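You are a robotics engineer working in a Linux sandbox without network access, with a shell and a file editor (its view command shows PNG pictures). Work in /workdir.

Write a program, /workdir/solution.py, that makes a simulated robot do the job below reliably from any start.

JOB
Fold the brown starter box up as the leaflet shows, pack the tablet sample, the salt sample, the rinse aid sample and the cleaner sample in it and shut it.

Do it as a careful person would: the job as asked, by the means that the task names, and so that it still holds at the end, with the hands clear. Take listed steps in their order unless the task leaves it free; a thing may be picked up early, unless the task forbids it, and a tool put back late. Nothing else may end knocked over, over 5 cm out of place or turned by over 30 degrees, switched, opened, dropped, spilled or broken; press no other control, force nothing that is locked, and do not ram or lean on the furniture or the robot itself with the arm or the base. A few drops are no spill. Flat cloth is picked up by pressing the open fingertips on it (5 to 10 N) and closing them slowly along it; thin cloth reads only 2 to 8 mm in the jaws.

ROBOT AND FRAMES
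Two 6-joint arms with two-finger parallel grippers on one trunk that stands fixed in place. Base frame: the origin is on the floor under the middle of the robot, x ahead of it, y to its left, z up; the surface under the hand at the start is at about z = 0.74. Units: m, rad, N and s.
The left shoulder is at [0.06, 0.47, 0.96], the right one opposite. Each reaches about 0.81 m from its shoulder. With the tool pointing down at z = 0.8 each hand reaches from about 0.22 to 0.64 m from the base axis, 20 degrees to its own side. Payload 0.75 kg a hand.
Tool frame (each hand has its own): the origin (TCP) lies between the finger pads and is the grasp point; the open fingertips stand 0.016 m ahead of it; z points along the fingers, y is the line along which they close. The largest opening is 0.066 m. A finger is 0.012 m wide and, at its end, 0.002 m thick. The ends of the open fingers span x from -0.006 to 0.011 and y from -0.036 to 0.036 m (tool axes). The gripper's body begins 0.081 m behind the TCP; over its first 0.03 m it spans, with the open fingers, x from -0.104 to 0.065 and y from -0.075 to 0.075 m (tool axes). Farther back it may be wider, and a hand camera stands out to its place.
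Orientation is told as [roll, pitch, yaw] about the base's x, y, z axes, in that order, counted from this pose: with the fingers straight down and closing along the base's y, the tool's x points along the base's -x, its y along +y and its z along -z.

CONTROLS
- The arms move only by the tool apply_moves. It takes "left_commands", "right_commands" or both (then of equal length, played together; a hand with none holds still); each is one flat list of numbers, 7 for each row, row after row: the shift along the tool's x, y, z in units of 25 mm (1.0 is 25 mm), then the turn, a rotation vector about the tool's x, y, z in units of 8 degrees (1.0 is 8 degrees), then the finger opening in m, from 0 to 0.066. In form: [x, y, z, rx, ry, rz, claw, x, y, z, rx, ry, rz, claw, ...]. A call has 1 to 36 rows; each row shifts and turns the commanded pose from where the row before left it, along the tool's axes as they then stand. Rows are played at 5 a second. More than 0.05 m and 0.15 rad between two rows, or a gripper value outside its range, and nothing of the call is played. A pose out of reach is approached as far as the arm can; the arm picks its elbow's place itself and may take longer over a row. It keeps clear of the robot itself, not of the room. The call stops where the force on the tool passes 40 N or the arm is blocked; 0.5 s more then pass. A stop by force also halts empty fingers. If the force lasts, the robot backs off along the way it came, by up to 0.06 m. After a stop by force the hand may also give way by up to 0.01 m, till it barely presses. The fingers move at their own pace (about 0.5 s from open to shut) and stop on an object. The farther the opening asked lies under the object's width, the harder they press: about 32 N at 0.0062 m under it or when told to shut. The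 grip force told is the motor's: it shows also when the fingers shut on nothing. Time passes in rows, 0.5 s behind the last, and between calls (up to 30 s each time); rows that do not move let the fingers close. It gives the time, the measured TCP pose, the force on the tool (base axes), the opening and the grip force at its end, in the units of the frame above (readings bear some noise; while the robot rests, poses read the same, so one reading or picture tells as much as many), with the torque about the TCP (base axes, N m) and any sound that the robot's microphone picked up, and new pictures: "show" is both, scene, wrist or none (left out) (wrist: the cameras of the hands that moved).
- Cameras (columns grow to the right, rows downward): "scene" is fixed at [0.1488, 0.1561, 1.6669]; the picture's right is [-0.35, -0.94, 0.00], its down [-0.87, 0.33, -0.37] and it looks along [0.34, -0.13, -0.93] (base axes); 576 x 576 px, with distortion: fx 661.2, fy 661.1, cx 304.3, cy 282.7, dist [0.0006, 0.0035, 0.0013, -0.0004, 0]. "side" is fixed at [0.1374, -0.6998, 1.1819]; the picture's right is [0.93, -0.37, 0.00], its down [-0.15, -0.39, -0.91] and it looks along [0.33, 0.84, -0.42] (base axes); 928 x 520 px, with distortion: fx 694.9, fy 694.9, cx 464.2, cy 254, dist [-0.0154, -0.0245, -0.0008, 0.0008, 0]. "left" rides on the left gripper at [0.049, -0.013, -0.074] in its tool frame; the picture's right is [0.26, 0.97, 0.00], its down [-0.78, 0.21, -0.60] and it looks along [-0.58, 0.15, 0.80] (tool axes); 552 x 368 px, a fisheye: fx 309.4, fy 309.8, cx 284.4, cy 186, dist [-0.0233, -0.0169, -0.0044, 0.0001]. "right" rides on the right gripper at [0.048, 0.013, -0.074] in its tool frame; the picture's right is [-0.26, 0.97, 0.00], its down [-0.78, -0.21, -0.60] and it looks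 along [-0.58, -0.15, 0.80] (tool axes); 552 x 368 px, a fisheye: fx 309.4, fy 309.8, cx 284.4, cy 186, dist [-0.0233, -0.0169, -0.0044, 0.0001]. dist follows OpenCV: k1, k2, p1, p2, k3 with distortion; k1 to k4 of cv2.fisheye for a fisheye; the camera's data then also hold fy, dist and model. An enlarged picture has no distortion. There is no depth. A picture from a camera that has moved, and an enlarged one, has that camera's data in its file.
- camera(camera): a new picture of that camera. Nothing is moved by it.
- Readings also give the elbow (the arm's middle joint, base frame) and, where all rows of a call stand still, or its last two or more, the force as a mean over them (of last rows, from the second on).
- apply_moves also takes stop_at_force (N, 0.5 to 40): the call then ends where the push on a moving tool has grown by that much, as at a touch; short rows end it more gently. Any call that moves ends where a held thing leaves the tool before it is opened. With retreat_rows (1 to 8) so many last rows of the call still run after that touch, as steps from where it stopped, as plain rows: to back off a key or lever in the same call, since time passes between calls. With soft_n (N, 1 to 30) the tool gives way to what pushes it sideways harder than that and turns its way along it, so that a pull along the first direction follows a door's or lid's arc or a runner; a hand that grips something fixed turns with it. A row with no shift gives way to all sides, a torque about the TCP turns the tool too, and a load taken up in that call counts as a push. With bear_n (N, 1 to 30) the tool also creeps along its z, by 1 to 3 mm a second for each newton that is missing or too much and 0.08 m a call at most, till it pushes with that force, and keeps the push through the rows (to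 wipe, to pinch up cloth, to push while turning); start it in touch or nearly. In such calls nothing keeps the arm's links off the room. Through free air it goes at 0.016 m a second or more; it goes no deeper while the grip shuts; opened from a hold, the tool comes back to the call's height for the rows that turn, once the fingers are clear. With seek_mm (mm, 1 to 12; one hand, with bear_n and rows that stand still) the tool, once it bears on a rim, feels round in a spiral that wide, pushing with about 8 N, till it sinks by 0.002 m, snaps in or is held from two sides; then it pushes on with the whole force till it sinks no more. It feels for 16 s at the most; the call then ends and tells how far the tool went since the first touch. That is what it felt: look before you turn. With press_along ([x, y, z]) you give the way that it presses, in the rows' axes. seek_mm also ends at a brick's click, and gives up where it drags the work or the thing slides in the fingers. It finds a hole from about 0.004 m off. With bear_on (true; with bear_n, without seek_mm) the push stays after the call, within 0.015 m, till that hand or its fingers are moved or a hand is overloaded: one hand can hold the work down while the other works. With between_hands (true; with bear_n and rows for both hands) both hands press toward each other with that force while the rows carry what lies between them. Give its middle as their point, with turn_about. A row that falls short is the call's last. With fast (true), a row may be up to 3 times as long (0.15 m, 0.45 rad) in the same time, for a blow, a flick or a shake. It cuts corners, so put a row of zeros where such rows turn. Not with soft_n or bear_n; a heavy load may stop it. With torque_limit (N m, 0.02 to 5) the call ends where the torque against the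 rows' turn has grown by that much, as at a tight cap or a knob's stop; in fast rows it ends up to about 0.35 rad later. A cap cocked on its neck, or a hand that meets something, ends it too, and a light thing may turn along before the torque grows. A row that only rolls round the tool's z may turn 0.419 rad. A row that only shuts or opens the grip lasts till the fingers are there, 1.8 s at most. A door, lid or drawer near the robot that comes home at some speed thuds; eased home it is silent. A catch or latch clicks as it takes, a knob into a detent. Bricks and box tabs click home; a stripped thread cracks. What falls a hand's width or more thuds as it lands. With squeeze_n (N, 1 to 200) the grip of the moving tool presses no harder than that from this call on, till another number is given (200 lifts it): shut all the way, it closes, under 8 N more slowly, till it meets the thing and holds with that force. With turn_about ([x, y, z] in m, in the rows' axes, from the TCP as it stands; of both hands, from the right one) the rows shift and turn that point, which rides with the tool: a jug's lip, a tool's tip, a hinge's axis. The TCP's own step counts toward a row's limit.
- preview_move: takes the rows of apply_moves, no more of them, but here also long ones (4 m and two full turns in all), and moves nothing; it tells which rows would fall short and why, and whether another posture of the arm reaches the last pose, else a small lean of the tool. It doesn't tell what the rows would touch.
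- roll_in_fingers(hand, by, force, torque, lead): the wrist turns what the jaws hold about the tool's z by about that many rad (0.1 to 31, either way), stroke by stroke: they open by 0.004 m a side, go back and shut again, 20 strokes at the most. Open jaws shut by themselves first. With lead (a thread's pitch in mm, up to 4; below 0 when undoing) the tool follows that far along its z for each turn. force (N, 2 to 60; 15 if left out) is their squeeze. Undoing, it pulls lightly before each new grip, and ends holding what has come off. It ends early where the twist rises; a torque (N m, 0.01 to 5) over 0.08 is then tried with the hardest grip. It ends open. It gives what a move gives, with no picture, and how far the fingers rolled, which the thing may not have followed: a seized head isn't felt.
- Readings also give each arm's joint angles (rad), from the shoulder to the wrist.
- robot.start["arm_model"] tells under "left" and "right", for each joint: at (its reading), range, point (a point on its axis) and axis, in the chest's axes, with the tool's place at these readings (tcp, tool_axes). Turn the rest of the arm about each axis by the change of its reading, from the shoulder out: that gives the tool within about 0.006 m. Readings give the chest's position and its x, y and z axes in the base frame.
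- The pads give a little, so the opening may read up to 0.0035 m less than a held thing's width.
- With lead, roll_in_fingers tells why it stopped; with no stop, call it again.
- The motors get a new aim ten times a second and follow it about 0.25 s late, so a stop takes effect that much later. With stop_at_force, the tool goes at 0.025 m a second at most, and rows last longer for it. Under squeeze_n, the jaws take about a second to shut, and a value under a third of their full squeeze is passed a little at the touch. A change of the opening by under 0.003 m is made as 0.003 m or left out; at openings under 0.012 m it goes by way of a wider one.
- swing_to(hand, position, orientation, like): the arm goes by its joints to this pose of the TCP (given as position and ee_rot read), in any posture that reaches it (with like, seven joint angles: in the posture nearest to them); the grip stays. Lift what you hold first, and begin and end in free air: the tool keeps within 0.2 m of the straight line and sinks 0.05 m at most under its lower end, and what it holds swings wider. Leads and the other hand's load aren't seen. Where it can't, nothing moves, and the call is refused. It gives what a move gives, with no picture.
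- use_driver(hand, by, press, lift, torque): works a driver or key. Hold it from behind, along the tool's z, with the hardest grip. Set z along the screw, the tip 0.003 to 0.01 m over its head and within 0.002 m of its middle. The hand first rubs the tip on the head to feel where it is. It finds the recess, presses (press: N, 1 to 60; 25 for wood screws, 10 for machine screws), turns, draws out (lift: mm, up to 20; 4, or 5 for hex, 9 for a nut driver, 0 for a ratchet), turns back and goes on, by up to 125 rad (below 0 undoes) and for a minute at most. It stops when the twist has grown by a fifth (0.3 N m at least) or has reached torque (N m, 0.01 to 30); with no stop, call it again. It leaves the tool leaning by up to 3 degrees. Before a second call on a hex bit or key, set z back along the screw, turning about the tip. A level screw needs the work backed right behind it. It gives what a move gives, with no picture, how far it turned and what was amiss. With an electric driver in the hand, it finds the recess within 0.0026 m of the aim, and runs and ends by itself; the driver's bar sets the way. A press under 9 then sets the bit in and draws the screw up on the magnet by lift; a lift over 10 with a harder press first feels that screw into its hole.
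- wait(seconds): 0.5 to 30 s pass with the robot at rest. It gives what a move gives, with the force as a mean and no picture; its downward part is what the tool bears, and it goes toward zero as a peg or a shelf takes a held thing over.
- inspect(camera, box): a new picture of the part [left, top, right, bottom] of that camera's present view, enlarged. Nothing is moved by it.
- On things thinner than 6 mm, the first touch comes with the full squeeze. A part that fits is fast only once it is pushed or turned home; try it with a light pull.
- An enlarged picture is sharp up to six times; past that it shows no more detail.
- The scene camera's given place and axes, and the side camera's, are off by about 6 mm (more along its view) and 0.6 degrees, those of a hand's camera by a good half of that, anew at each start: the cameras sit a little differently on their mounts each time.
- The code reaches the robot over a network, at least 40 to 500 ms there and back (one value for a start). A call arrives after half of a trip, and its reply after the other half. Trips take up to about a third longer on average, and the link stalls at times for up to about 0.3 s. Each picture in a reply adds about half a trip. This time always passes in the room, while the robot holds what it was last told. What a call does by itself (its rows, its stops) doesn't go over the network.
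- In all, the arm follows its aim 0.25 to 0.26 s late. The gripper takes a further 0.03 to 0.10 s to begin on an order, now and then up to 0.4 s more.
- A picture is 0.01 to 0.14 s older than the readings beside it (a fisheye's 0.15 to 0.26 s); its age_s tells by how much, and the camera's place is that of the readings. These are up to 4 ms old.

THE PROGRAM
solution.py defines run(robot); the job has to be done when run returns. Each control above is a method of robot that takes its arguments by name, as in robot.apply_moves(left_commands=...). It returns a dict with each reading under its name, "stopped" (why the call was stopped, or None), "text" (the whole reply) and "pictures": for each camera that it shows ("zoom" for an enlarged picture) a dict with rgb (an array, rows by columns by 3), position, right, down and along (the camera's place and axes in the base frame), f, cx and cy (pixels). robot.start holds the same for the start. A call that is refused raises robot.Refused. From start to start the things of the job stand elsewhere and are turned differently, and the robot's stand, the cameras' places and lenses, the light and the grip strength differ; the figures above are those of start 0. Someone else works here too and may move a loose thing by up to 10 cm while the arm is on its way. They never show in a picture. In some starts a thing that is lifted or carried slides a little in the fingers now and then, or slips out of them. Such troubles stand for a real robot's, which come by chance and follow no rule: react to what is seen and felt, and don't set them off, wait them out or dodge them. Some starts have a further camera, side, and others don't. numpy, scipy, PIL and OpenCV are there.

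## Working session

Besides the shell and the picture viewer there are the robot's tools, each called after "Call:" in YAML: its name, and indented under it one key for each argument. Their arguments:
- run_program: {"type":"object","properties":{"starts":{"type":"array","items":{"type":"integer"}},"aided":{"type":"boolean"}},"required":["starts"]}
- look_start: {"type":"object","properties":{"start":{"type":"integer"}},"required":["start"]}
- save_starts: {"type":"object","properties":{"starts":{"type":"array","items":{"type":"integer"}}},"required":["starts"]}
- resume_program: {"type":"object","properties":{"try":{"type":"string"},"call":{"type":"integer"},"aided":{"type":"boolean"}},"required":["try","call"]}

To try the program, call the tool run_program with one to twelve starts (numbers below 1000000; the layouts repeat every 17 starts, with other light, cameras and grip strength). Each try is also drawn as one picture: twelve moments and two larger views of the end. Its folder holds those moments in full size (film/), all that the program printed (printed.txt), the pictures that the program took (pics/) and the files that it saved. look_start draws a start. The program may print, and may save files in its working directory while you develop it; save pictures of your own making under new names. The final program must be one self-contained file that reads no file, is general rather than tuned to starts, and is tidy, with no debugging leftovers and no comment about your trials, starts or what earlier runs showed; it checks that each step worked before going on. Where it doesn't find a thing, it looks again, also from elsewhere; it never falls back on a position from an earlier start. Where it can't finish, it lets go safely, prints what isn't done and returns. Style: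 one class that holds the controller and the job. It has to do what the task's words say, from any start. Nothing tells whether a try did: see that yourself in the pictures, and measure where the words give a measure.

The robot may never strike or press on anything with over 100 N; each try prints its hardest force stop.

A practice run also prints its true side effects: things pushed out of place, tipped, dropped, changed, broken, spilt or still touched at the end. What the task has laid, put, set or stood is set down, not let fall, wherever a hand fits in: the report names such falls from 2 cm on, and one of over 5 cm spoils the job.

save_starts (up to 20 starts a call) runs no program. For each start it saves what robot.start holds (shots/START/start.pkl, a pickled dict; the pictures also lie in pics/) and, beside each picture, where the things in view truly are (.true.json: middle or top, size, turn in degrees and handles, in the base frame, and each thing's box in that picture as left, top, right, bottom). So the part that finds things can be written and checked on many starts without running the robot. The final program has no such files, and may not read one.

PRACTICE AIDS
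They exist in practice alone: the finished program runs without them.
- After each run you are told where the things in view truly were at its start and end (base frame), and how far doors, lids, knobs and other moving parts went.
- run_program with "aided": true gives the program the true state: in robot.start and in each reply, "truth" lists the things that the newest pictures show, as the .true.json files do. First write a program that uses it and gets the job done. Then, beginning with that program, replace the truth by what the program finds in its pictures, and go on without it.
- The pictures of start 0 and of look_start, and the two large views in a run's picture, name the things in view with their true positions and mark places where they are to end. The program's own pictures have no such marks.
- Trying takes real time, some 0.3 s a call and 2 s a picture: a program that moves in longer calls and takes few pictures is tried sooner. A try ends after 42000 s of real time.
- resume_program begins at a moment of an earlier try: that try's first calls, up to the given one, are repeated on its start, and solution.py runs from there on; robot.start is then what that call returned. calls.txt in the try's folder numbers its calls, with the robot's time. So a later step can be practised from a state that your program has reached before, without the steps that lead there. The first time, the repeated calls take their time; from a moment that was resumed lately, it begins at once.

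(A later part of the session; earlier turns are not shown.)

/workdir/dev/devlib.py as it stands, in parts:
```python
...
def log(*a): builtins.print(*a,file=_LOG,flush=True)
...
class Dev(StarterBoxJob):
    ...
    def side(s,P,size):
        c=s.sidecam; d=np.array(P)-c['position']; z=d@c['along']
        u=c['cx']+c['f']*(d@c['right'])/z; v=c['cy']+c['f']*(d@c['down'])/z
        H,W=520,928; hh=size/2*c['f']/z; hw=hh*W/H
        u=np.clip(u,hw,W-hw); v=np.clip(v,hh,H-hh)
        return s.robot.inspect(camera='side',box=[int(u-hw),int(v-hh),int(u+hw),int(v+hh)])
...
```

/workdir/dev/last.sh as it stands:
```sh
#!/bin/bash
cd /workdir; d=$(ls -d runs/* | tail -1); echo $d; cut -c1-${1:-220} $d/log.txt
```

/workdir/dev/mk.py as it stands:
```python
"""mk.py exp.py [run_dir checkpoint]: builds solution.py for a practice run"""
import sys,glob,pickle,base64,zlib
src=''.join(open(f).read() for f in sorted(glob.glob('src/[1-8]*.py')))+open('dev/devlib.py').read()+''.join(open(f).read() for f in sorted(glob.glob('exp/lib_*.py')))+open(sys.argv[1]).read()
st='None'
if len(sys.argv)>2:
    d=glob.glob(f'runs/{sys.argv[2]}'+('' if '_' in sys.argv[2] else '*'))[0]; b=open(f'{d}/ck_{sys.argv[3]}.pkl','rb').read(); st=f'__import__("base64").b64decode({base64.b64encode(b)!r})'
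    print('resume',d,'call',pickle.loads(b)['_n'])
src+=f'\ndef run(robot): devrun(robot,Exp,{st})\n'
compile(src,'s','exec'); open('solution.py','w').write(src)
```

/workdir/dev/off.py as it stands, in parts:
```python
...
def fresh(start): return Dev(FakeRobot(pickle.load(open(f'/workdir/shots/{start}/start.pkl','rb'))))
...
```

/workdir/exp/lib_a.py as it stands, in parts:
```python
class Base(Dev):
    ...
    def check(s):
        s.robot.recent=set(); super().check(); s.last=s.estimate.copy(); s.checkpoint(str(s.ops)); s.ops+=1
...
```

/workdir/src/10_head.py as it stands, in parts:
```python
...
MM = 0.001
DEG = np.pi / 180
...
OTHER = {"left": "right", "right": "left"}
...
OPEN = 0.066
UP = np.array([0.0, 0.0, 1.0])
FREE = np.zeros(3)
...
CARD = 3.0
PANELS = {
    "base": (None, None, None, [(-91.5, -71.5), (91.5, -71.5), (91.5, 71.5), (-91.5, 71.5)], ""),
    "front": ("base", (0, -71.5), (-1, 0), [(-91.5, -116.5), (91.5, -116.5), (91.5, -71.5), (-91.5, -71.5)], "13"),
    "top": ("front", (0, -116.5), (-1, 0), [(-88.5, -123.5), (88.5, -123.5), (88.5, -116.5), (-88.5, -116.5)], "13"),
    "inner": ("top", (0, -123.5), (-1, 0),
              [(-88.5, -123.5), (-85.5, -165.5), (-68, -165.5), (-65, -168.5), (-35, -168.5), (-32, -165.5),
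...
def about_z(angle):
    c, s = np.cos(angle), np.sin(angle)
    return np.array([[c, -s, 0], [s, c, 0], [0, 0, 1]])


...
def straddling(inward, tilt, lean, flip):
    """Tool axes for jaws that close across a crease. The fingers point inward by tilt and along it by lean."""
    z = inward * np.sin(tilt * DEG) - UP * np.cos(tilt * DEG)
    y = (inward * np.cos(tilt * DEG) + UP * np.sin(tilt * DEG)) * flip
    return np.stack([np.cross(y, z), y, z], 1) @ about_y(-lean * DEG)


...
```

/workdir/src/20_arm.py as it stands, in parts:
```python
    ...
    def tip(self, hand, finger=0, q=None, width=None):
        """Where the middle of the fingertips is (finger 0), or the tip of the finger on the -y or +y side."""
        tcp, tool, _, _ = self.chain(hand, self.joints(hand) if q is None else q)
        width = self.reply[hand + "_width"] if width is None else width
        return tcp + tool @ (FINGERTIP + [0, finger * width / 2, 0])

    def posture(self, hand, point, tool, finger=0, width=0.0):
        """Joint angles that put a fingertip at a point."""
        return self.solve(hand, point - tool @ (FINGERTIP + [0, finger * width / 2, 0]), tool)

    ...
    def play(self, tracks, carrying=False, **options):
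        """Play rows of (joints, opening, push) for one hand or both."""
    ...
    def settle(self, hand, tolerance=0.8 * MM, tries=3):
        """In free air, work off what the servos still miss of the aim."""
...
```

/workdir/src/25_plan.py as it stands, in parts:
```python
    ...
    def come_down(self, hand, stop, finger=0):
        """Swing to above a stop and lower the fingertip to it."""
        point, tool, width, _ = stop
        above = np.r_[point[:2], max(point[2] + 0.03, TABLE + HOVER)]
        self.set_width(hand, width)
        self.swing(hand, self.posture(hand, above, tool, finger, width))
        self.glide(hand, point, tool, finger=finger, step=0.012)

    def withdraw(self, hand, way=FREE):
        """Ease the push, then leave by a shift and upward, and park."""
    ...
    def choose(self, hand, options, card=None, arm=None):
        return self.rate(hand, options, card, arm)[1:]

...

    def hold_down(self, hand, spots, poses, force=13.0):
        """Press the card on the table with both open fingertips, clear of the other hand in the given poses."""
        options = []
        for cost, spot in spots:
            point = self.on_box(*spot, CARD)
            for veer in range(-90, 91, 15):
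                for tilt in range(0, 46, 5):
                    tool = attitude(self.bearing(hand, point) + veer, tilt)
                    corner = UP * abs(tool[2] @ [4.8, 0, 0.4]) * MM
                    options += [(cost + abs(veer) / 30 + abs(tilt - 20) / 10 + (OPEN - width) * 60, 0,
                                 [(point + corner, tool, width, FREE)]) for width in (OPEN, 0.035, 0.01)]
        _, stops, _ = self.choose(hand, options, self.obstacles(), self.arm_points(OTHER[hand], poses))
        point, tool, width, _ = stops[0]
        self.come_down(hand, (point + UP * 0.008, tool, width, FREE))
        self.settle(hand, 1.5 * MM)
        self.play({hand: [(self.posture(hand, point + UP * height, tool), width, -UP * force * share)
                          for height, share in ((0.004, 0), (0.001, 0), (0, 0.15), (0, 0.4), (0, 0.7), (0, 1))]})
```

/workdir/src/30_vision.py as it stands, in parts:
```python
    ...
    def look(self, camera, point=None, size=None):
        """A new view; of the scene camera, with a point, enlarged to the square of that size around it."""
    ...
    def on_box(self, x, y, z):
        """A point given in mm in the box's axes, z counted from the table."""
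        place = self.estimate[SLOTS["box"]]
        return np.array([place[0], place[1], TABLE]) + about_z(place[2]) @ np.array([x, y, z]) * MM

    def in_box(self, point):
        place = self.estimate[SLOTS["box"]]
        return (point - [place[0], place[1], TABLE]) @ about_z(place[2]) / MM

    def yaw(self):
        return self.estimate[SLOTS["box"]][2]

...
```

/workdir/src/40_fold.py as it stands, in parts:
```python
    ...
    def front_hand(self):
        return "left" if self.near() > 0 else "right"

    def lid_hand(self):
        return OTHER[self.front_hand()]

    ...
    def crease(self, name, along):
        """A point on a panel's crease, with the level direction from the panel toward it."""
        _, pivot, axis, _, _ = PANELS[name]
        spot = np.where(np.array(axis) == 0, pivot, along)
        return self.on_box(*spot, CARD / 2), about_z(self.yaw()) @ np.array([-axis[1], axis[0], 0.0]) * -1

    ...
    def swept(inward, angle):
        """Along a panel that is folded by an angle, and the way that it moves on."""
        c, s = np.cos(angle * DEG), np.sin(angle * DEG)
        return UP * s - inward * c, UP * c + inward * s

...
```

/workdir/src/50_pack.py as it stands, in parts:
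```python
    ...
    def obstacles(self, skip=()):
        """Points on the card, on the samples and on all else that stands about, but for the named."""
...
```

```bash
cd /workdir; cat dev/devlib.py; cat src/30_vision.py
```

```text
import pickle, builtins, time
np.set_printoptions(precision=2,suppress=True,linewidth=200)
_LOG=open('log.txt','w') if not globals().get('OFFLINE') else None
def log(*a): builtins.print(*a,file=_LOG,flush=True)
TN={'front wall':'front','wall top':'top','inner wall':'inner','back wall':'back','lid':'lid','lid flap':'flap'}
for _s,_m in(('right','+'),('left','-')): TN.update({_s+' side':'side'+_m,_s+' front ear':'ear'+_m,_s+' back ear':'rear'+_m,_s+' lid wing':'wing'+_m})
class Spy:
    def __init__(s,r,n=0): s.r=r; s.n=n; s.start=r.start; s.Refused=r.Refused; s.T={}; s.fresh={}; s.recent=set(); s.note(r.start)
    def look_near(s,j): pass
    def note(s,r):
        t=r.get('truth') or []
        if isinstance(t,dict): t=t['things']
        s.fresh={}
        for x in t:
            n=x['name'].replace('brown starter box ',''); s.fresh[TN.get(n,n.replace('brown starter ',''))]=x
        s.T.update(s.fresh); s.recent|=set(s.fresh)
    def __getattr__(s,k):
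        def f(**a):
            r=getattr(s.r,k)(**a); s.n+=1
            if r.get('pictures'): s.note(r)
            if r.get('stopped'): log('   STOP call',s.n,r['stopped'][:75])
            for l in r.get('text','').split('\n'):
                if any(w in l for w in('sound','heard','click','short','microphone','reach')): log('   TEXT call',s.n,l.replace('approached as far as the arm can','')[:130])
            return r
        return f
KEEP=('estimate','sent','aim','heading','trim','push','width','mount','scene_camera')
class Dev(StarterBoxJob):
    def __init__(s,robot,state=None):
        s.shots=0; s.views=[]
        if state is None: super().__init__(Spy(robot))
        else:
            st=pickle.loads(state); s.__dict__.update(st); s.robot=Spy(robot,st['_n']); s.robot.T={**st.get('_T',{}),**s.robot.T}; s.edges=s.cut_edges(); s.grids=s.panel_grids()
            s.scene_camera['rgb']=np.zeros((576,576,3),np.uint8)
    def checkpoint(s,name):
        st={k:v for k,v in s.__dict__.items() if k not in('robot','edges','grids','views','shots','checks')}; st['_n']=s.robot.n; st['_T']=s.robot.T
        st['scene_camera']={k:v for k,v in s.scene_camera.items() if k!='rgb'}; st['reply']={k:v for k,v in s.reply.items() if k not in('pictures','arm_model','truth')}
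        open(f'ck_{name}.pkl','wb').write(pickle.dumps(st))
    def as_view(s,camera,picture):
        v=super().as_view(camera,picture); s.views.append(dict({k:x for k,x in v.items() if k not in('brown','light')},T=dict(s.robot.T),fresh=list(s.robot.fresh),est=s.estimate.copy(),n=s.robot.n)); return v
    def dump(s): pickle.dump(dict(views=s.views,mount=s.mount,scene_camera=s.scene_camera,estimate=s.estimate,checks=getattr(s,'checks',[])),open('views.pkl','wb'))
    def rep(s,h,f=0,tag=''):
        q=s.joints(h); p=s.in_box(s.tip(h,f)); a=s.in_box(s.tip(h,f,s.aim[h],s.width[h]))
        log('t%.0f c%d'%(s.reply['time'],s.robot.n),tag,h,'aim',a.round(1),'tip',p.round(1),'dq',np.degrees(q-s.aim[h]).round(1),'F',s.reply[h+'_contact_force'],'w',s.reply[h+'_width'])
    def truth(s,P=None,size=0.36,tag=''):
        v=s.look('scene',s.on_box(0,0,0) if P is None else P,size); t=s.robot.fresh
        log('   TRUE',tag,{k:x['now'] for k,x in t.items() if 'now' in x and abs(x['now'])>0.5},[t['box'][k] for k in('centre','yaw','tilt')] if 'box' in t else ''); return v
    def adopt(s):
        T=s.robot.T; b=T['box']; yaw=b['yaw']*DEG
        s.estimate[SLOTS['box']]=[*b['centre'][:2],yaw]
        for k in FOLDS:
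            if k in s.robot.recent: s.estimate[SLOTS[k]]=T[k]['now']*DEG
    def side(s,P,size):
        c=s.sidecam; d=np.array(P)-c['position']; z=d@c['along']
        u=c['cx']+c['f']*(d@c['right'])/z; v=c['cy']+c['f']*(d@c['down'])/z
        H,W=520,928; hh=size/2*c['f']/z; hw=hh*W/H
        u=np.clip(u,hw,W-hw); v=np.clip(v,hh,H-hh)
        return s.robot.inspect(camera='side',box=[int(u-hw),int(v-hh),int(u+hw),int(v+hh)])
    def overlay(s,view,matches=(),scale=1,arms=False,wire=False):
        im=cv2.resize(np.ascontiguousarray(view['rgb'][:,:,::-1]),None,fx=scale,fy=scale,interpolation=cv2.INTER_CUBIC)
        px=lambda q:(int((q[0]+.5)*scale),int((q[1]+.5)*scale))
        if arms:
            m=cv2.resize(s.hidden_by_arms(view),None,fx=scale,fy=scale)>0.5; cs,_=cv2.findContours(m.astype(np.uint8),cv2.RETR_LIST,cv2.CHAIN_APPROX_NONE); cv2.drawContours(im,cs,-1,(255,255,0),1)
        if wire:
            for n,(sh,ax) in s.panel_frames().items():
                c=np.array(PANELS[n][3],float); c=np.vstack([np.linspace(a,b,6) for a,b in zip(c,np.roll(c,-1,0))]); P=sh+np.c_[c,c[:,0]*0]*MM@ax.T
                cv2.polylines(im,[np.array([px(q) for q in s.project(view,P)])],True,(255,255,255),1)
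        for m in matches:
            if m['view'] is view:
                for q,g,f in zip(m['targets'],m['good'],m['found']): cv2.circle(im,px(q),1,(0,255,0) if g else (0,0,255) if f else (255,0,0),-1)
        return im
def devrun(robot,cls,state=None):
    d=cls(robot,state)
    if state is None and 'side' in robot.start['pictures']: d.sidecam={k:v for k,v in robot.start['pictures']['side'].items() if k!='rgb'}
    try: d.main()
    except Exception:
        import traceback; log(traceback.format_exc()[-500:] if not isinstance(__import__('sys').exc_info()[1],Unfinished) else 'UNFINISHED'); builtins.print('EXC')
    finally: d.dump()
    # ------------------------------------------------------------------ cameras

    @staticmethod
    def given_camera(picture):
        left, _, right = np.linalg.svd(np.stack([picture["right"], picture["down"], picture["along"]], 1))
        return np.array(picture["position"], float), left @ right

    @staticmethod
    def lens(picture, points):
        """Pixels of points given in the camera's axes."""
        x, y, z = points[..., 0], points[..., 1], points[..., 2]
        if picture.get("model") == "fisheye":
            radius = np.hypot(x, y) + 1e-12
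            angle = np.minimum(np.arctan2(radius, z), 1.4)
            scale = angle * np.polyval(np.r_[picture["dist"][::-1], 1], angle ** 2) / radius
            a, b = x * scale, y * scale
        else:
            a, b = x / z, y / z
            if picture.get("model") == "radial":
                k1, k2, p1, p2, k3 = picture["dist"]
                r2 = a * a + b * b
                scale = 1 + r2 * (k1 + r2 * (k2 + r2 * k3))
                a, b = (a * scale + 2 * p1 * a * b + p2 * (r2 + 2 * a * a),
                        b * scale + p1 * (r2 + 2 * b * b) + 2 * p2 * a * b)
        return np.stack([picture["cx"] + picture["f"] * a, picture["cy"] + picture.get("fy", picture["f"]) * b], -1)

    def wrist_mount(self, hand, estimate):
        place, axes = self.mount[hand]
        values = estimate[SLOTS[hand]]
        return place + values[6:9], turn(values[9:12]) @ axes

    def camera_pose(self, view, estimate=None):
        estimate = self.estimate if estimate is None else estimate
        name = view["camera"]
        values = estimate[SLOTS[name]]
        if name == "scene":
            place, axes = self.given_camera(self.scene_camera)
            return place + values[:3], turn(values[3:]) @ axes
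        tcp, tool, _, _ = self.chain(name, view["joints"][name] + values[:6])
        place, axes = self.wrist_mount(name, estimate)
        return tcp + tool @ place, tool @ axes

    def project(self, view, points, estimate=None):
        place, axes = self.camera_pose(view, estimate)
        return self.lens(view, (points - place) @ axes)

    def as_view(self, camera, picture):
        """A picture together with the arms' readings, and the maps that edges are sought in."""
        view = dict(picture, camera=camera)
        view["joints"] = {hand: self.read_joints(hand) for hand in HANDS}
        view["widths"] = {hand: self.reply[hand + "_width"] for hand in HANDS}
        colour = cv2.GaussianBlur(np.asarray(picture["rgb"], np.float32), (0, 0), 0.7)
        view["brown"] = (colour[..., 0] - colour[..., 2]) / (colour.sum(-1) + 60)
        view["light"] = np.log(colour.mean(-1) + 12)
        return view

    def look(self, camera, point=None, size=None):
        """A new view; of the scene camera, with a point, enlarged to the square of that size around it."""
        if point is None:
            return self.as_view(camera, self.robot.camera(camera=camera)["pictures"][camera])
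        whole = dict(self.scene_camera, camera="scene")
        height, width = whole["rgb"].shape[:2]
        u, v = self.project(whole, np.asarray(point))
        half = min(size / 2 * whole["f"] / np.linalg.norm(point - whole["position"]), min(width, height) / 2)
        u, v = np.clip(u, half, width - half), np.clip(v, half, height - half)
        box = [int(u - half), int(v - half), int(u + half), int(v + half)]
        return self.as_view("scene", self.robot.inspect(camera="scene", box=box)["pictures"]["zoom"])

    @staticmethod
    def sample(image, pixels):
        pixels = pixels.astype(np.float32)
        return cv2.remap(image, pixels[..., 0], pixels[..., 1], cv2.INTER_LINEAR, borderMode=cv2.BORDER_REPLICATE)

    def hidden_by_arms(self, view):
        """The pixels that the robot's own arms may cover."""
        mask = np.zeros(view["brown"].shape, np.uint8)
        place, axes = self.camera_pose(view)
        for hand in HANDS:
            q = view["joints"][hand] + self.estimate[SLOTS[hand]][:6]
            parts = self.arm_parts(hand, q, view["widths"][hand])
            if hand == view["camera"]:
                parts = [piece for finger in parts[:2] for piece in (finger[:8], finger[4:])]
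            for part in parts:
                local = (np.vstack([part, ((part[:, None] + part) / 2).reshape(-1, 3)]) - place) @ axes
                local = local[local[:, 2] > 0.004]
                if len(local) > 2:
                    pixels = np.clip(self.lens(view, local), -4000, 4000).astype(np.int32)
                    cv2.fillConvexPoly(mask, cv2.convexHull(pixels), 1)
        mask = cv2.dilate(mask, np.ones((7, 7), np.uint8))
        mask[:3], mask[-3:], mask[:, :3], mask[:, -3:] = 1, 1, 1, 1
        if view.get("model") == "fisheye":
            v, u = np.indices(mask.shape)
            mask[np.hypot(u - view["cx"], v - view["cy"]) > 0.95 * view["f"]] = 1
        return mask.astype(np.float32)

    # ------------------------------------------------------------------ the box as a model

    @staticmethod
    def cut_edges():
        """Points along the cut edges of each panel, with their outward directions."""
        edges = {}
        for name, (_, _, _, corners, cuts) in PANELS.items():
            corners = np.array(corners, float)
            points, normals = [], []
            for cut in cuts:
                a, b = corners[int(cut, 16)], corners[(int(cut, 16) + 1) % len(corners)]
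                normal = unit([b[1] - a[1], a[0] - b[0], 0])
                normal *= np.sign(normal[:2] @ ((a + b) / 2 - corners.mean(0)))
                count = max(1, int(np.linalg.norm(b - a) / 4))
                for share in (np.arange(count) + 0.5) / count:
                    points.append([*(a + (b - a) * share), 0])
                    normals.append(normal)
            if points:
                edges[name] = np.array(points) * MM, np.array(normals)
        return edges

    def panel_frames(self, estimate=None):
        """For each panel, the shift and the turn that take its flat coordinates into the room."""
        estimate = self.estimate if estimate is None else estimate
        x, y, yaw = estimate[SLOTS["box"]]
        frames = {"base": (np.array([x, y, TABLE + CARD * MM / 2]), about_z(yaw))}
        for name in FOLDS:
            parent, pivot, axis, _, _ = PANELS[name]
            pivot = np.array([*pivot, 0]) * MM
            fold = turn(np.array([*axis, 0]) * estimate[SLOTS[name]][0])
            shift, axes = frames[parent]
            frames[name] = shift + axes @ (pivot - fold @ pivot), axes @ fold
        return frames

    def on_box(self, x, y, z):
        """A point given in mm in the box's axes, z counted from the table."""
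        place = self.estimate[SLOTS["box"]]
        return np.array([place[0], place[1], TABLE]) + about_z(place[2]) @ np.array([x, y, z]) * MM

    def in_box(self, point):
        place = self.estimate[SLOTS["box"]]
        return (point - [place[0], place[1], TABLE]) @ about_z(place[2]) / MM

    def yaw(self):
        return self.estimate[SLOTS["box"]][2]

    def covered(self, points, eye, frames, skip):
        """Which points lie behind a panel as seen from eye."""
        hidden = np.zeros(len(points), bool)
        for name, (shift, axes) in frames.items():
            if name == skip:
                continue
            local, origin = (points - shift) @ axes / MM, (eye - shift) @ axes / MM
            behind = local[:, 2] * np.sign(origin[2]) < 0
            share = origin[2] / np.where(behind, origin[2] - local[:, 2], 1)
            hit = origin[:2] + (local[:, :2] - origin[:2]) * share[:, None]
            hull = cv2.convexHull(np.array(PANELS[name][3], np.float32))[:, 0]
            along = unit(np.roll(hull, -1, 0) - hull)
            offset = hit[:, None] - hull
            inside = (along[:, 0] * offset[..., 1] - along[:, 1] * offset[..., 0]).min(1) > -2
            hidden |= behind & inside
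        return hidden

    def seek_steps(self, view, pixels, normals, reach, image, least, mask=None):
        """Along each normal, the strongest drop of the image within reach; tells where and whether found."""
        steps = np.arange(-reach - 3, reach + 3.1, 0.5)
        line = pixels[:, None] + normals[:, None] * steps[:, None]
        profile = self.sample(image, line)
        drop = cv2.GaussianBlur(profile[:, :-4] - profile[:, 4:], (5, 1), 1.0)
        if mask is not None:
            blocked = self.sample(mask, line)
            drop[blocked[:, :-4] + blocked[:, 4:] > 0] = 0
        peak = np.zeros(drop.shape, bool)
        peak[:, 1:-1] = (drop[:, 1:-1] >= drop[:, :-2]) & (drop[:, 1:-1] > drop[:, 2:])
        best = np.argmax(drop * peak / (1 + (steps[2:-2] / reach) ** 2), 1).clip(1, drop.shape[1] - 2)
        a, b, c = (drop[np.arange(len(best)), best + k] for k in (-1, 0, 1))
        offset = steps[best + 2] + 0.25 * np.clip((a - c) / np.minimum(a + c - 2 * b, -1e-9), -1, 1)
        return pixels + normals * offset[:, None], b > least

    def image_normals(self, view, local, along, outward):
        """Pixels of edge points in the camera's axes, and the outward normals of the edges in the picture."""
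        pixels = self.lens(view, local)
        tangent = unit(self.lens(view, local + along * 1e-4) - pixels)
        normals = np.stack([tangent[:, 1], -tangent[:, 0]], 1)
        side = ((self.lens(view, local + outward * 1e-4) - pixels) * normals).sum(1)
        return pixels, normals * np.sign(side)[:, None], np.abs(side) / 0.1

    def match_card(self, view, reach):
        """Pair the visible cut edges of the model with edges in the picture."""
        eye, camera = self.camera_pose(view)
        frames = self.panel_frames()
        mask = self.hidden_by_arms(view)
        names, flat, world, along, outward = [], [], [], [], []
        for name, (points, normals) in self.edges.items():
            shift, axes = frames[name]
            face = np.sign((eye - shift) @ axes[:, 2]) * CARD * MM / 2
            points = points + [0, 0, face]
            spots = shift + points @ axes.T
            free = ~self.covered(spots, eye, frames, name)
            beyond = spots + normals @ axes.T * 4 * MM + unit(spots - eye) * 0.3
            free &= ~self.covered(beyond, eye, frames, name)
            names += [name] * free.sum()
            flat.append(points[free])
            world.append(spots[free])
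            outward.append(normals[free] @ axes.T)
            along.append(np.cross(axes[:, 2], outward[-1]))
        names, flat = np.array(names), np.vstack(flat)
        local = (np.vstack(world) - eye) @ camera
        pixels, normals, scale = self.image_normals(view, local, np.vstack(along) @ camera, np.vstack(outward) @ camera)
        seen = (local[:, 2] > 0.02) & (self.sample(mask, pixels[None])[0] == 0)
        if not seen.any():
            return None
        targets, found = self.seek_steps(view, pixels[seen], normals[seen], reach, view["brown"], 0.025, mask)
        names, flat = names[seen], flat[seen]
        groups = [(name, np.flatnonzero(names == name)) for name in np.unique(names)]

        def misses(estimate):
            spots, placed = np.empty_like(flat), self.panel_frames(estimate)
            for name, rows in groups:
                spots[rows] = placed[name][0] + flat[rows] @ placed[name][1].T
            return ((self.project(view, spots, estimate) - targets) * normals[seen]).sum(1)

        return dict(misses=misses, found=found, names=names, targets=targets, weight=1.0, view=view)

    def match_fingers(self, view, reach):
        """Pair the outlines of a hand's own fingertips with the picture: this ties its camera to them."""
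        hand = view["camera"]
        points, along = [], []
        for side in (-1, 1):
            for a, b in np.array(FINGER_OUTLINE) * MM:
                for share in np.linspace(0.15, 0.9, 6):
                    points.append((a + (b - a) * share + [0, view["widths"][hand] / 2, 0]) * [1, side, 1])
                    along.append(unit(b - a) * [1, side, 1])
        points, along = np.array(points), np.array(along)
        place, axes = self.wrist_mount(hand, self.estimate)
        inside = np.array([1.0, 36.5, 5.0]) * MM * np.c_[np.ones(36), np.sign(points[:, 1]), np.ones(36)]
        pixels, normals, _ = self.image_normals(view, (points - place) @ axes, along @ axes, (points - inside) @ axes)
        targets, found = self.seek_steps(view, pixels, normals, min(reach, 25), -view["light"], 0.15)

        def misses(estimate):
            place, axes = self.wrist_mount(hand, estimate)
            return ((self.lens(view, (points - place) @ axes) - targets) * normals).sum(1)

        return dict(misses=misses, found=found, names=np.array(["finger"] * 36), targets=targets, weight=0.5, view=view)

    def refine(self, views, free, reaches, prior=None, spread=None, fingers=False):
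        """Move the free unknowns till the model's edges lie on those in the views; returns the last pairing."""
        index = np.arange(len(SPREAD))
        columns = np.concatenate([index[SLOTS[name]] for name in free])
        prior = self.estimate.copy() if prior is None else prior
        spread = SPREAD if spread is None else spread
        matches = []
        for reach in reaches:
            matches = [self.match_card(view, reach) for view in views]
            if fingers:
                matches += [self.match_fingers(view, reach) for view in views if view["camera"] in free[:2]
                            and view["camera"] != "scene"]
            matches = [match for match in matches if match and match["found"].any()]
            scale = max(0.7, reach / 6)
            for match in matches:
                base = match["misses"](self.estimate)
                idle = np.concatenate([index[SLOTS[name]] for name in ("left", "right", "scene")
                                       if name != match["view"]["camera"]])
                match["slope"] = np.stack([base * 0 if column in idle else
                                           (match["misses"](self.estimate + 1e-5 * (index == column)) - base) / 1e-5
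                                           for column in columns], 1)
            for _ in range(4):
                normal = np.diag(spread[columns] ** -2.0)
                pull = (self.estimate - prior)[columns] * spread[columns] ** -2.0
                for match in matches:
                    misses = match["misses"](self.estimate)
                    weights = match["weight"] * match["found"] / (1 + (misses / scale) ** 2) / (3 * scale) ** 2
                    normal += match["slope"].T @ (match["slope"] * weights[:, None])
                    pull += match["slope"].T @ (weights * misses)
                self.estimate[columns] -= np.linalg.solve(normal, pull)
        for match in matches:
            match["good"] = match["found"] & (np.abs(match["misses"](self.estimate)) < 1.5)
        return matches

    @staticmethod
    def agreement(matches):
        """The share of the model's visible edge points that the pictures bear out."""
        return sum(match["good"].sum() for match in matches) / max(30, sum(len(match["good"]) for match in matches))

    def table_map(self, view, image, height, cell, x_range=(0.12, 0.86), y_range=(-0.55, 0.55)):
        """An image redrawn as a map of the level at that height above the table: rows along x, columns along y."""
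        x, y = np.meshgrid(np.arange(*x_range, cell), np.arange(*y_range, cell), indexing="ij")
        pixels = self.project(view, np.stack([x, y, np.full_like(x, TABLE + height)], -1))
        inside = ((pixels > 0) & (pixels < np.array(image.shape[1::-1]) - 1)).all(-1)
        return self.sample(image, pixels), inside, x, y

    def spot_blank(self, view):
        """Search the whole table for the outline of the flat blank."""
        cell = 0.004
        brown, inside, x, y = self.table_map(view, view["brown"], 0.0, cell, (0.0, 0.86), (-0.7, 0.7))
        inside &= self.table_map(view, self.hidden_by_arms(view), 0.0, cell, (0.0, 0.86), (-0.7, 0.7))[0] == 0
        low, high = np.percentile(brown[inside & (x > 0.3) & (x < 0.65) & (np.abs(y) < 0.22)], (15, 85))
        card = (np.clip((brown - (low + high) / 2) / (high - low) * 4, -1, 1) * (inside & (x > 0.22))).astype(np.float32)
        best = (-np.inf,)
        for yaw in np.arange(0, 360, 3) * DEG:
            shape = np.zeros((131, 131), np.uint8)
            for _, _, _, corners, _ in PANELS.values():
                corners = (np.array(corners) - [0, 59]) @ about_z(yaw)[:2, :2].T * MM / cell + 65
                cv2.fillPoly(shape, [np.round(corners[:, ::-1] * 8).astype(np.int32)], 1, shift=3)
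            pattern = 2.0 * shape - cv2.dilate(shape, np.ones((9, 9), np.uint8))
            pattern -= 0.7 * cv2.erode(shape, np.ones((9, 9), np.uint8))
            score = cv2.filter2D(card, -1, pattern.astype(np.float32), borderType=cv2.BORDER_CONSTANT)
            at = np.unravel_index(score.argmax(), score.shape)
            best = max(best, (score[at], *(np.array([x[at], y[at]]) - about_z(yaw)[:2, 1] * 0.059), wrap(yaw)))
        self.estimate[SLOTS["box"]] = best[1:]
        return self.agreement(self.refine([view], ["box"], (10, 6, 4, 3)))

    def survey_postures(self, hand):
        """Postures that show the blank to a hand's camera while they exercise every joint."""
        side, middle = SIDE[hand], self.on_box(0, 50, 0)
        for heading, tilt, roll, distance in ((50, 8, -110, 0.17), (95, 35, -130, 0.13), (50, 42, -70, 0.13),
                                              (5, 35, -10, 0.13), (50, 0, -10, 0.10), (100, 35, -20, 0.16),
                                              (50, 40, 40, 0.19), (5, 30, 100, 0.12), (50, 8, 100, 0.18),
                                              (95, 30, 70, 0.12)):
            tool = attitude(-side * heading, tilt, -side * roll)
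            point = middle - tool[:, 2] * distance
            point[0] = max(point[0], 0.29)
            point[2] = max(point[2], TABLE + 0.11)
            for _ in range(20):
                q = self.posture(hand, point, tool)
                if self.in_range(q) and q[2] > 0.6:
                    yield q
                    break
                point = point + unit((SHOULDER[hand] - point) * [0.3, 1, 0]) * 0.012

    def calibrate(self):
        """Find the blank, and from views of it the true joint angles and the true places of the cameras."""
        for hand in HANDS:
            self.swing(hand, self.parked(hand))
        self.spot_blank(self.look("scene"))
        views = [self.look("scene", self.on_box(0, 59, 0), 0.56)]
        for hand in HANDS:
            for q in self.survey_postures(hand):
                self.swing(hand, q)
                self.reply = self.robot.wait(seconds=0.5)
                views.append(self.look(hand))
            self.swing(hand, self.parked(hand))
        return self.fit_survey(views)

    def fit_survey(self, views):
        prior = np.zeros(len(SPREAD))
        prior[SLOTS["box"]] = self.estimate[SLOTS["box"]]
        matches = self.refine(views, ["left", "right", "scene", "box"], (60, 45, 30, 18, 10, 6, 4, 3), prior, fingers=True)
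        for hand in HANDS:
            self.aim[hand] = self.aim[hand] + self.estimate[SLOTS[hand]][:6]
        return matches
```

```bash
cd /workdir; cat > exp/b.py <<'EOF'
class Exp(Base):
    verbose=1
    def lever(self, hand, name, along, length, top, N=5.0, tilts=(28,22,16,10), want=20):
        hinge, away = self.crease(name, along)
        hinge, inward, width = hinge - UP * CARD / 2 * MM, -away, 0.03
        options = []
        for flip in (1, -1):
            for tilt in tilts:
                for lean in range(-40, 41, 4):
                    tool = straddling(inward, tilt, lean, flip)
                    low = UP * abs(tool[2] @ [4.8, 0, 0.4]) * MM
                    stops = [(hinge + low + self.swept(inward, angle)[0] * length, tool, width, FREE) for angle in (0, top)]
                    options.append((abs(want - tilt) / 3 + abs(lean) / 8, -flip, stops))
        finger, stops, poses = self.choose(hand, options, self.obstacles())
        other = OTHER[hand]; sign = 1 if name.endswith('+') else -1
        self.hold_down(other, [(0, (sign*abs(PANELS[name][1][0]), along))], poses, 15)
        start, tool = stops[0][:2]
        self.come_down(hand, (start + away * 0.006 + UP * 0.008, tool, width, FREE), finger)
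        self.settle(hand)
        held, press = self.aim[other], self.push[other]
        def go(rows):
            self.play({hand: [(self.posture(hand, p, tool, finger, width), width, inward * on + UP * up) for p, on, up, _ in rows],
                       other: [(held, self.width[other], press - inward * back) for _, _, _, back in rows]})
        def rep(tag, p):
            self.look('scene', self.on_box(0,0,0), .45); T=self.robot.T; b=T['box']
            log(tag, 'lag', ((self.tip(hand, finger)-p)@about_z(self.yaw())/MM).round(1), 'hold', ((self.tip(other)-self.tip(other,0,held))@about_z(self.yaw())/MM).round(1), 'box', self.in_box(np.array(b['centre'])).round(1), 'yaw%.1f'%(b['yaw']-self.yaw()/DEG), 'tilt', b.get('tilt'), {k:round(x['now']) for k,x in self.robot.fresh.items() if 'now' in x and abs(x['now'])>1.5}, np.round(self.reply[hand+'_contact_force']))
        out = start + away * 0.005
        go([(out + UP*.004, 0, 0, 0), (out + UP*.001, 0, 0, 0), (out, 0, -1, 0), (out, 0, -3, 0)]); rep('down', start)
        go([(start, on, -3, max(on - 1.5, 0)) for on in np.linspace(0, N, 8)[1:]]); rep('push', start)
        go([(start, N, -1.5, N), (start, N, 0, N)]); rep('ease', start)
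        last = 0
        for angle in (1.5, 4, 8, 14, 20, 26, top):
            rows = []
            for a in np.linspace(last, angle, 4)[1:]:
                o, f = self.swept(inward, a)
                rows.append((start + (o - away) * length, N, 0.8 - N * np.tan(a * DEG), N))
            go(rows); last = angle; rep('a%.0f' % angle, rows[-1][0])
        self.side(self.on_box(0,0,30), .35)
        rows = []
        for a in np.linspace(top, 3, 12)[1:]:
            o, f = self.swept(inward, a); n = N * min(1, a / 15)
            rows.append((start + (o - away) * length, n, 0.3 - n * np.tan(a * DEG), n))
        go(rows + [(rows[-1][0] + away * .01, 0, 0, 0)])
        self.withdraw(hand, away * .005); self.withdraw(other)
    def main(s):
        near, far = ("+", "-")[::s.near()]
        s.op='lever'; s.lever(s.lid_hand(), 'side'+far, 0, .228, 33); s.check()
        s.op='lever'; s.lever(s.front_hand(), 'side'+near, 0, .227, 33); s.check()
EOF
python3 dev/mk.py exp/b.py 077_start3 0
```

```text
resume runs/077_start3 call 61
```

Call:
resume_program:
  try: "077_start3"
  call: 61
  aided: true

```text
start 3: the program ran to its end; ended at 114 s after 29 calls; force stops 0; side effects: starter box left side is still touched; picture: runs/082_start3/film.png
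truly, at the start (base frame, m): brown starter box middle [0.395, -0.025, 0.741], turned 179.0 degrees; tablet sample middle [0.606, -0.083, 0.749], turned 175.0 degrees; brown starter box inside top [0.395, -0.026, 0.743], turned 179.0 degrees; salt sample middle [0.604, 0.042, 0.749], turned -166.0 degrees; rinse aid sample middle [0.677, -0.167, 0.749], turned -104.0 degrees; cleaner sample middle [0.595, -0.258, 0.749], turned 136.0 degrees; brown starter box front wall middle [0.396, 0.07, 0.741], turned to -0.0 degrees (shut 90.0, open 0.0); brown starter box wall top middle [0.396, 0.096, 0.741], turned to -0.0 degrees (shut 90.0, open 0.0); brown starter box right front ear middle [0.282, 0.074, 0.741], turned to -0.0 degrees (shut 90.0, open 0.0); brown starter box lid middle [0.392, -0.208, 0.741], turned to -0.0 degrees (shut 90.0, open 0.0); brown starter box inner wall middle [0.397, 0.121, 0.741], turned to 0.0 degrees (shut 90.0, open 0.0); brown starter box right side middle [0.28, -0.023, 0.741], turned to 0.0 degrees (shut 90.0, open 0.0); brown starter box lid flap middle [0.391, -0.292, 0.741], turned to 0.0 degrees (shut 90.0, open 0.0); brown starter box right lid wing middle [0.288, -0.209, 0.741], turned to 0.0 degrees (shut 90.0, open 0.0); brown starter box back wall middle [0.393, -0.119, 0.741], turned to -0.0 degrees (shut 90.0, open 0.0); brass hose adapter middle [0.358, 0.212, 0.759], turned -90.0 degrees
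truly, at the end (base frame, m): brown starter box middle [0.394, -0.025, 0.742], turned 180.0 degrees; tablet sample middle [0.606, -0.083, 0.749], turned 175.0 degrees; brown starter box inside top [0.394, -0.026, 0.743], turned 180.0 degrees; salt sample middle [0.604, 0.042, 0.749], turned -166.0 degrees; rinse aid sample middle [0.677, -0.167, 0.749], turned -104.0 degrees; cleaner sample middle [0.595, -0.258, 0.749], turned 136.0 degrees; brown starter box left side middle [0.509, -0.025, 0.741], turned to -0.0 degrees (shut 90.0, open 0.0); brown starter box right side middle [0.28, -0.024, 0.742], turned to 0.0 degrees (shut 90.0, open 0.0); brown starter box left front ear middle [0.509, 0.071, 0.742], turned to 0.0 degrees (shut 90.0, open 0.0); brown starter box left back ear middle [0.508, -0.119, 0.742], turned to 0.0 degrees (shut 90.0, open 0.0); brown starter box right back ear middle [0.28, -0.117, 0.742], turned to 0.0 degrees (shut 90.0, open 0.0); brown starter box front wall middle [0.395, 0.07, 0.742], turned to 0.0 degrees (shut 90.0, open 0.0); brown starter box right front ear middle [0.281, 0.073, 0.742], turned to -0.0 degrees (shut 90.0, open 0.0); brown starter box back wall middle [0.394, -0.119, 0.742], turned to -0.0 degrees (shut 90.0, open 0.0); brown starter box wall top middle [0.395, 0.096, 0.742], turned to -0.0 degrees (shut 90.0, open 0.0); brown starter box inner wall middle [0.395, 0.121, 0.742], turned to -0.0 degrees (shut 90.0, open 0.0)
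truly, parts that move: brown starter box front wall turns from 90 (shut) to 0 (open) degrees: -0 at the start, -0 to -0 on the way, 0 at the end; brown starter box wall top turns from 90 (shut) to 0 (open) degrees: -0 at the start, -0 to -0 on the way, -0 at the end; brown starter box right front ear turns from 90 (shut) to 0 (open) degrees: -0 at the start, -0 to -0 on the way, -0 at the end; brown starter box lid turns from 90 (shut) to 0 (open) degrees: -0 at the start, -0 to -0 on the way, -0 at the end; brown starter box inner wall turns from 90 (shut) to 0 (open) degrees: 0 at the start, 0 to 0 on the way, -0 at the end; brown starter box right side turns from 90 (shut) to 0 (open) degrees: 0 at the start, 0 to 7.1 on the way, 0 at the end; brown starter box lid flap turns from 90 (shut) to 0 (open) degrees: 0 at the start, 0 to 0 on the way, 0 at the end; brown starter box right lid wing turns from 90 (shut) to 0 (open) degrees: 0 at the start, 0 to 0 on the way, 0 at the end
EXC
```

```bash
cd /workdir; dev/last.sh
```

```text
runs/082_start3
  choice right cost 8 lacks [0. 1. 0. 0.] at [136.   0.   1.] z [-0.16  0.34 -0.93] q [ 71.  57.  59. -15.  81. -12.]
  choice left cost 2 lacks [0. 0. 0. 0.] at [-92.   0.   6.] z [-0.22  0.45 -0.87] q [-47.  58.  59. -15.  35.  28.]
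down lag [ 5.  -2.7  0.2] hold [ 1.  -1.  -1.7] box [ 1. -1.  1.] yaw0.0 tilt 0 {} [ -4. -12.   7.]
push lag [-2.4 -1.5  0.3] hold [ 1.6 -1.6 -1.7] box [ 1. -1.  1.] yaw0.0 tilt 0 {} [-16. -12.   4.]
ease lag [-2.5 -1.7  0.7] hold [ 3.6 -2.1 -1.8] box [ 1. -1.  1.] yaw0.0 tilt 0 {} [-12.   2.   1.]
a2 lag [-2.9 -0.8 -0.1] hold [ 3.6 -2.2 -1.8] box [ 0. -1.  2.] yaw0.0 tilt 0 {'side+': 7} [-7. 10. -9.]
a4 lag [-48.8  18.8   2.8] hold [ 4.  -2.2 -1.7] box [1. 0. 1.] yaw1.0 tilt 0 {} [ 2.  1. -7.]
a8 lag [-44.1  13.7   4.3] hold [ 4.1 -2.2 -1.7] box [1. 0. 1.] yaw1.0 tilt 0 {} [ 4.  6. -8.]
a14 lag [-42.2  13.7   1.5] hold [ 4.1 -2.2 -1.7] box [ 1. -1.  1.] yaw1.0 tilt 0 {} [ 2.  4. -7.]
   TEXT call 88 right hand out of reach, : row 1 (row 1: the arm would meet the other arm; short by 0.008 m and 0.0 rad)
a20 lag [-35.3  13.6 -21. ] hold [ 4.1 -2.2 -1.7] box [ 1. -1.  1.] yaw1.0 tilt 0 {} [ 0.  2. -7.]
   STOP call 90 stopped in row 1 (left hand): the arm was blocked (hand on something outsid
   TEXT call 90 left hand out of reach, : row 1 (row 1: the arm would meet the other arm; short by 0.02 m and 0.035 rad)
   TEXT call 90 right hand out of reach, : row 1 (row 1: the arm would meet the other arm; short by 0.012 m and 0.0 rad)
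~~~~~~~~^^^^^^^^^^^^^^^^^^^^^^^^^^^^^^^^^^^^^^^^^^^^^^^^^^^^^^^^^^^^^^^^^^^^^^^^^^^^^^^^^^^^^^^^^^^^^^^^^^^^^^^^^^^^^^
               other: [(held, self.width[other], press - inward * back) for _, _, _, back in rows]})
               ^^^^^^^^^^^^^^^^^^^^^^^^^^^^^^^^^^^^^^^^^^^^^^^^^^^^^^^^^^^^^^^^^^^^^^^^^^^^^^^^^^^^^
  File "solution.py", line 306, in play
    raise Setback(stopped.split(";")[0])
<run_path>.Setback: stopped in row 1 (left hand): the arm was blocked (hand on something outside)
```

```bash
cd /workdir; python3 - <<'EOF'
import re
p='src/25_plan.py'; s=open(p).read()
s=s.replace("def hold_down(self, hand, spots, poses, force=13.0):","def hold_down(self, hand, spots, poses, force=13.0, widths=(OPEN, 0.035, 0.01)):").replace("for width in (OPEN, 0.035, 0.01)]","for width in widths]")
open(p,'w').write(s)
p='exp/b.py'; s=open(p).read()
s=s.replace("(sign*abs(PANELS[name][1][0]), along))], poses, 15)","(sign*(abs(PANELS[name][1][0])+12), along))], poses, 15, (0.0,))")
s=s.replace("go(rows); last = angle; rep('a%.0f' % angle, rows[-1][0])","go(rows); last = angle; rep('a%.0f' % angle, rows[-1][0])\n            if (self.tip(hand,finger)-rows[-1][0])@inward>.03: top=angle; break")
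open(p,'w').write(s)
EOF
python3 dev/mk.py exp/b.py 077_start3 0
```

```text
resume runs/077_start3 call 61
```

Call:
resume_program:
  try: "077_start3"
  call: 61
  aided: true

```text
start 3: the program ran to its end; ended at 113 s after 26 calls; force stops 0; side effects: starter box left side is still touched; picture: runs/083_start3/film.png
truly, at the start (base frame, m): brown starter box middle [0.395, -0.025, 0.741], turned 179.0 degrees; tablet sample middle [0.606, -0.083, 0.749], turned 175.0 degrees; brown starter box inside top [0.395, -0.026, 0.743], turned 179.0 degrees; salt sample middle [0.604, 0.042, 0.749], turned -166.0 degrees; rinse aid sample middle [0.677, -0.167, 0.749], turned -104.0 degrees; cleaner sample middle [0.595, -0.258, 0.749], turned 136.0 degrees; brown starter box front wall middle [0.396, 0.07, 0.741], turned to -0.0 degrees (shut 90.0, open 0.0); brown starter box wall top middle [0.396, 0.096, 0.741], turned to -0.0 degrees (shut 90.0, open 0.0); brown starter box right front ear middle [0.282, 0.074, 0.741], turned to -0.0 degrees (shut 90.0, open 0.0); brown starter box lid middle [0.392, -0.208, 0.741], turned to -0.0 degrees (shut 90.0, open 0.0); brown starter box inner wall middle [0.397, 0.121, 0.741], turned to 0.0 degrees (shut 90.0, open 0.0); brown starter box right side middle [0.28, -0.023, 0.741], turned to 0.0 degrees (shut 90.0, open 0.0); brown starter box lid flap middle [0.391, -0.292, 0.741], turned to 0.0 degrees (shut 90.0, open 0.0); brown starter box right lid wing middle [0.288, -0.209, 0.741], turned to 0.0 degrees (shut 90.0, open 0.0); brown starter box back wall middle [0.393, -0.119, 0.741], turned to -0.0 degrees (shut 90.0, open 0.0); brass hose adapter middle [0.358, 0.212, 0.759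], turned -90.0 degrees
truly, at the end (base frame, m): brown starter box middle [0.395, -0.024, 0.742], turned 179.0 degrees; tablet sample middle [0.606, -0.083, 0.749], turned 175.0 degrees; brown starter box inside top [0.395, -0.025, 0.743], turned 179.0 degrees; salt sample middle [0.604, 0.042, 0.749], turned -166.0 degrees; rinse aid sample middle [0.677, -0.167, 0.749], turned -104.0 degrees; cleaner sample middle [0.595, -0.258, 0.749], turned 136.0 degrees; brown starter box left side middle [0.509, -0.025, 0.742], turned to 0.1 degrees (shut 90.0, open 0.0); brown starter box right side middle [0.28, -0.022, 0.742], turned to 0.9 degrees (shut 90.0, open 0.0); brown starter box left front ear middle [0.51, 0.072, 0.742], turned to 0.3 degrees (shut 90.0, open 0.0); brown starter box left back ear middle [0.507, -0.118, 0.742], turned to 0.1 degrees (shut 90.0, open 0.0); brown starter box right front ear middle [0.282, 0.074, 0.742], turned to 1.0 degrees (shut 90.0, open 0.0); brown starter box right back ear middle [0.28, -0.116, 0.742], turned to -0.1 degrees (shut 90.0, open 0.0); brown starter box front wall middle [0.396, 0.071, 0.742], turned to 0.6 degrees (shut 90.0, open 0.0); brown starter box back wall middle [0.393, -0.118, 0.741], turned to -0.0 degrees (shut 90.0, open 0.0); brown starter box wall top middle [0.396, 0.097, 0.742], turned to -0.0 degrees (shut 90.0, open 0.0); brown starter box inner wall middle [0.396, 0.122, 0.742], turned to -0.0 degrees (shut 90.0, open 0.0)
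truly, parts that move: brown starter box front wall turns from 90 (shut) to 0 (open) degrees: -0 at the start, -0 to 1.5 on the way, 0.6 at the end; brown starter box wall top turns from 90 (shut) to 0 (open) degrees: -0 at the start, -0 to -0 on the way, -0 at the end; brown starter box right front ear turns from 90 (shut) to 0 (open) degrees: -0 at the start, -0 to 1 on the way, 1 at the end; brown starter box lid turns from 90 (shut) to 0 (open) degrees: -0 at the start, -0 to -0 on the way, -0 at the end; brown starter box inner wall turns from 90 (shut) to 0 (open) degrees: 0 at the start, 0 to 0 on the way, -0 at the end; brown starter box right side turns from 90 (shut) to 0 (open) degrees: 0 at the start, 0 to 2.7 on the way, 0.9 at the end; brown starter box lid flap turns from 90 (shut) to 0 (open) degrees: 0 at the start, 0 to 0 on the way, 0 at the end; brown starter box right lid wing turns from 90 (shut) to 0 (open) degrees: 0 at the start, 0 to 0 on the way, 0 at the end
EXC
```

```bash
cd /workdir; dev/last.sh
```

```text
runs/083_start3
  choice right cost 8 lacks [0. 1. 0. 0.] at [136.   0.   1.] z [-0.16  0.34 -0.93] q [ 71.  57.  59. -15.  81. -12.]
  choice left cost 5 lacks [0. 0. 0. 0.] at [-103.    0.    6.] z [-0.34  0.37 -0.87] q [-49.  59.  57.  -0.  34.   0.]
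down lag [ 4.2 -0.   0.4] hold [-0.1 -1.7 -1.9] box [ 1. -1.  2.] yaw0.0 tilt 0 {} [ -5. -12.  10.]
push lag [-2.  -1.1  0.2] hold [ 0.5 -2.5 -1.9] box [ 1. -2.  2.] yaw0.0 tilt 0 {} [-12.   3.   5.]
ease lag [-2.1 -1.4  0.4] hold [ 0.6 -2.6 -1.8] box [ 1. -2.  2.] yaw0.0 tilt 0 {} [-16. -11.   3.]
a2 lag [-2.6  0.5 -1.8] hold [ 0.8 -2.7 -1.9] box [ 1. -1.  3.] yaw0.0 tilt 1 {} [-6. 20. -9.]
a4 lag [-2.8  0.1 -1.9] hold [ 0.8 -2.8 -1.9] box [ 0. -2.  7.] yaw0.0 tilt 3 {'side-': 3} [-6. 18. -8.]
a8 lag [-2.8 -0.1 -1.4] hold [ 0.9 -2.9 -1.9] box [ 0. -2. 13.] yaw0.0 tilt 7 {'side-': 7, 'back': 2} [-11.   6.  -6.]
   TEXT call 85 right hand out of reach, : row 2 (row 2: the arm would meet the other arm; short by 0.007 m and 0.0 rad)
a14 lag [  0.6  -0.3 -15.8] hold [ 0.9 -2.9 -1.9] box [-1. -2. 16.] yaw0.0 tilt 9 {'side+': 3, 'side-': 9, 'back': 3} [-9.  6. -6.]
   STOP call 87 stopped in row 1 (left hand): the arm was blocked (hand on something outsid
   TEXT call 87 left hand out of reach, : row 1 (row 1: the arm would meet the other arm; short by 0.022 m and 0.035 rad)
   TEXT call 87 right hand out of reach, : row 1 (row 1: the arm would meet the other arm; short by 0.021 m and 0.035 rad)
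~~~~~~~~^^^^^^^^^^^^^^^^^^^^^^^^^^^^^^^^^^^^^^^^^^^^^^^^^^^^^^^^^^^^^^^^^^^^^^^^^^^^^^^^^^^^^^^^^^^^^^^^^^^^^^^^^^^^^^
               other: [(held, self.width[other], press - inward * back) for _, _, _, back in rows]})
               ^^^^^^^^^^^^^^^^^^^^^^^^^^^^^^^^^^^^^^^^^^^^^^^^^^^^^^^^^^^^^^^^^^^^^^^^^^^^^^^^^^^^^
  File "solution.py", line 306, in play
    raise Setback(stopped.split(";")[0])
<run_path>.Setback: stopped in row 1 (left hand): the arm was blocked (hand on something outside)
```

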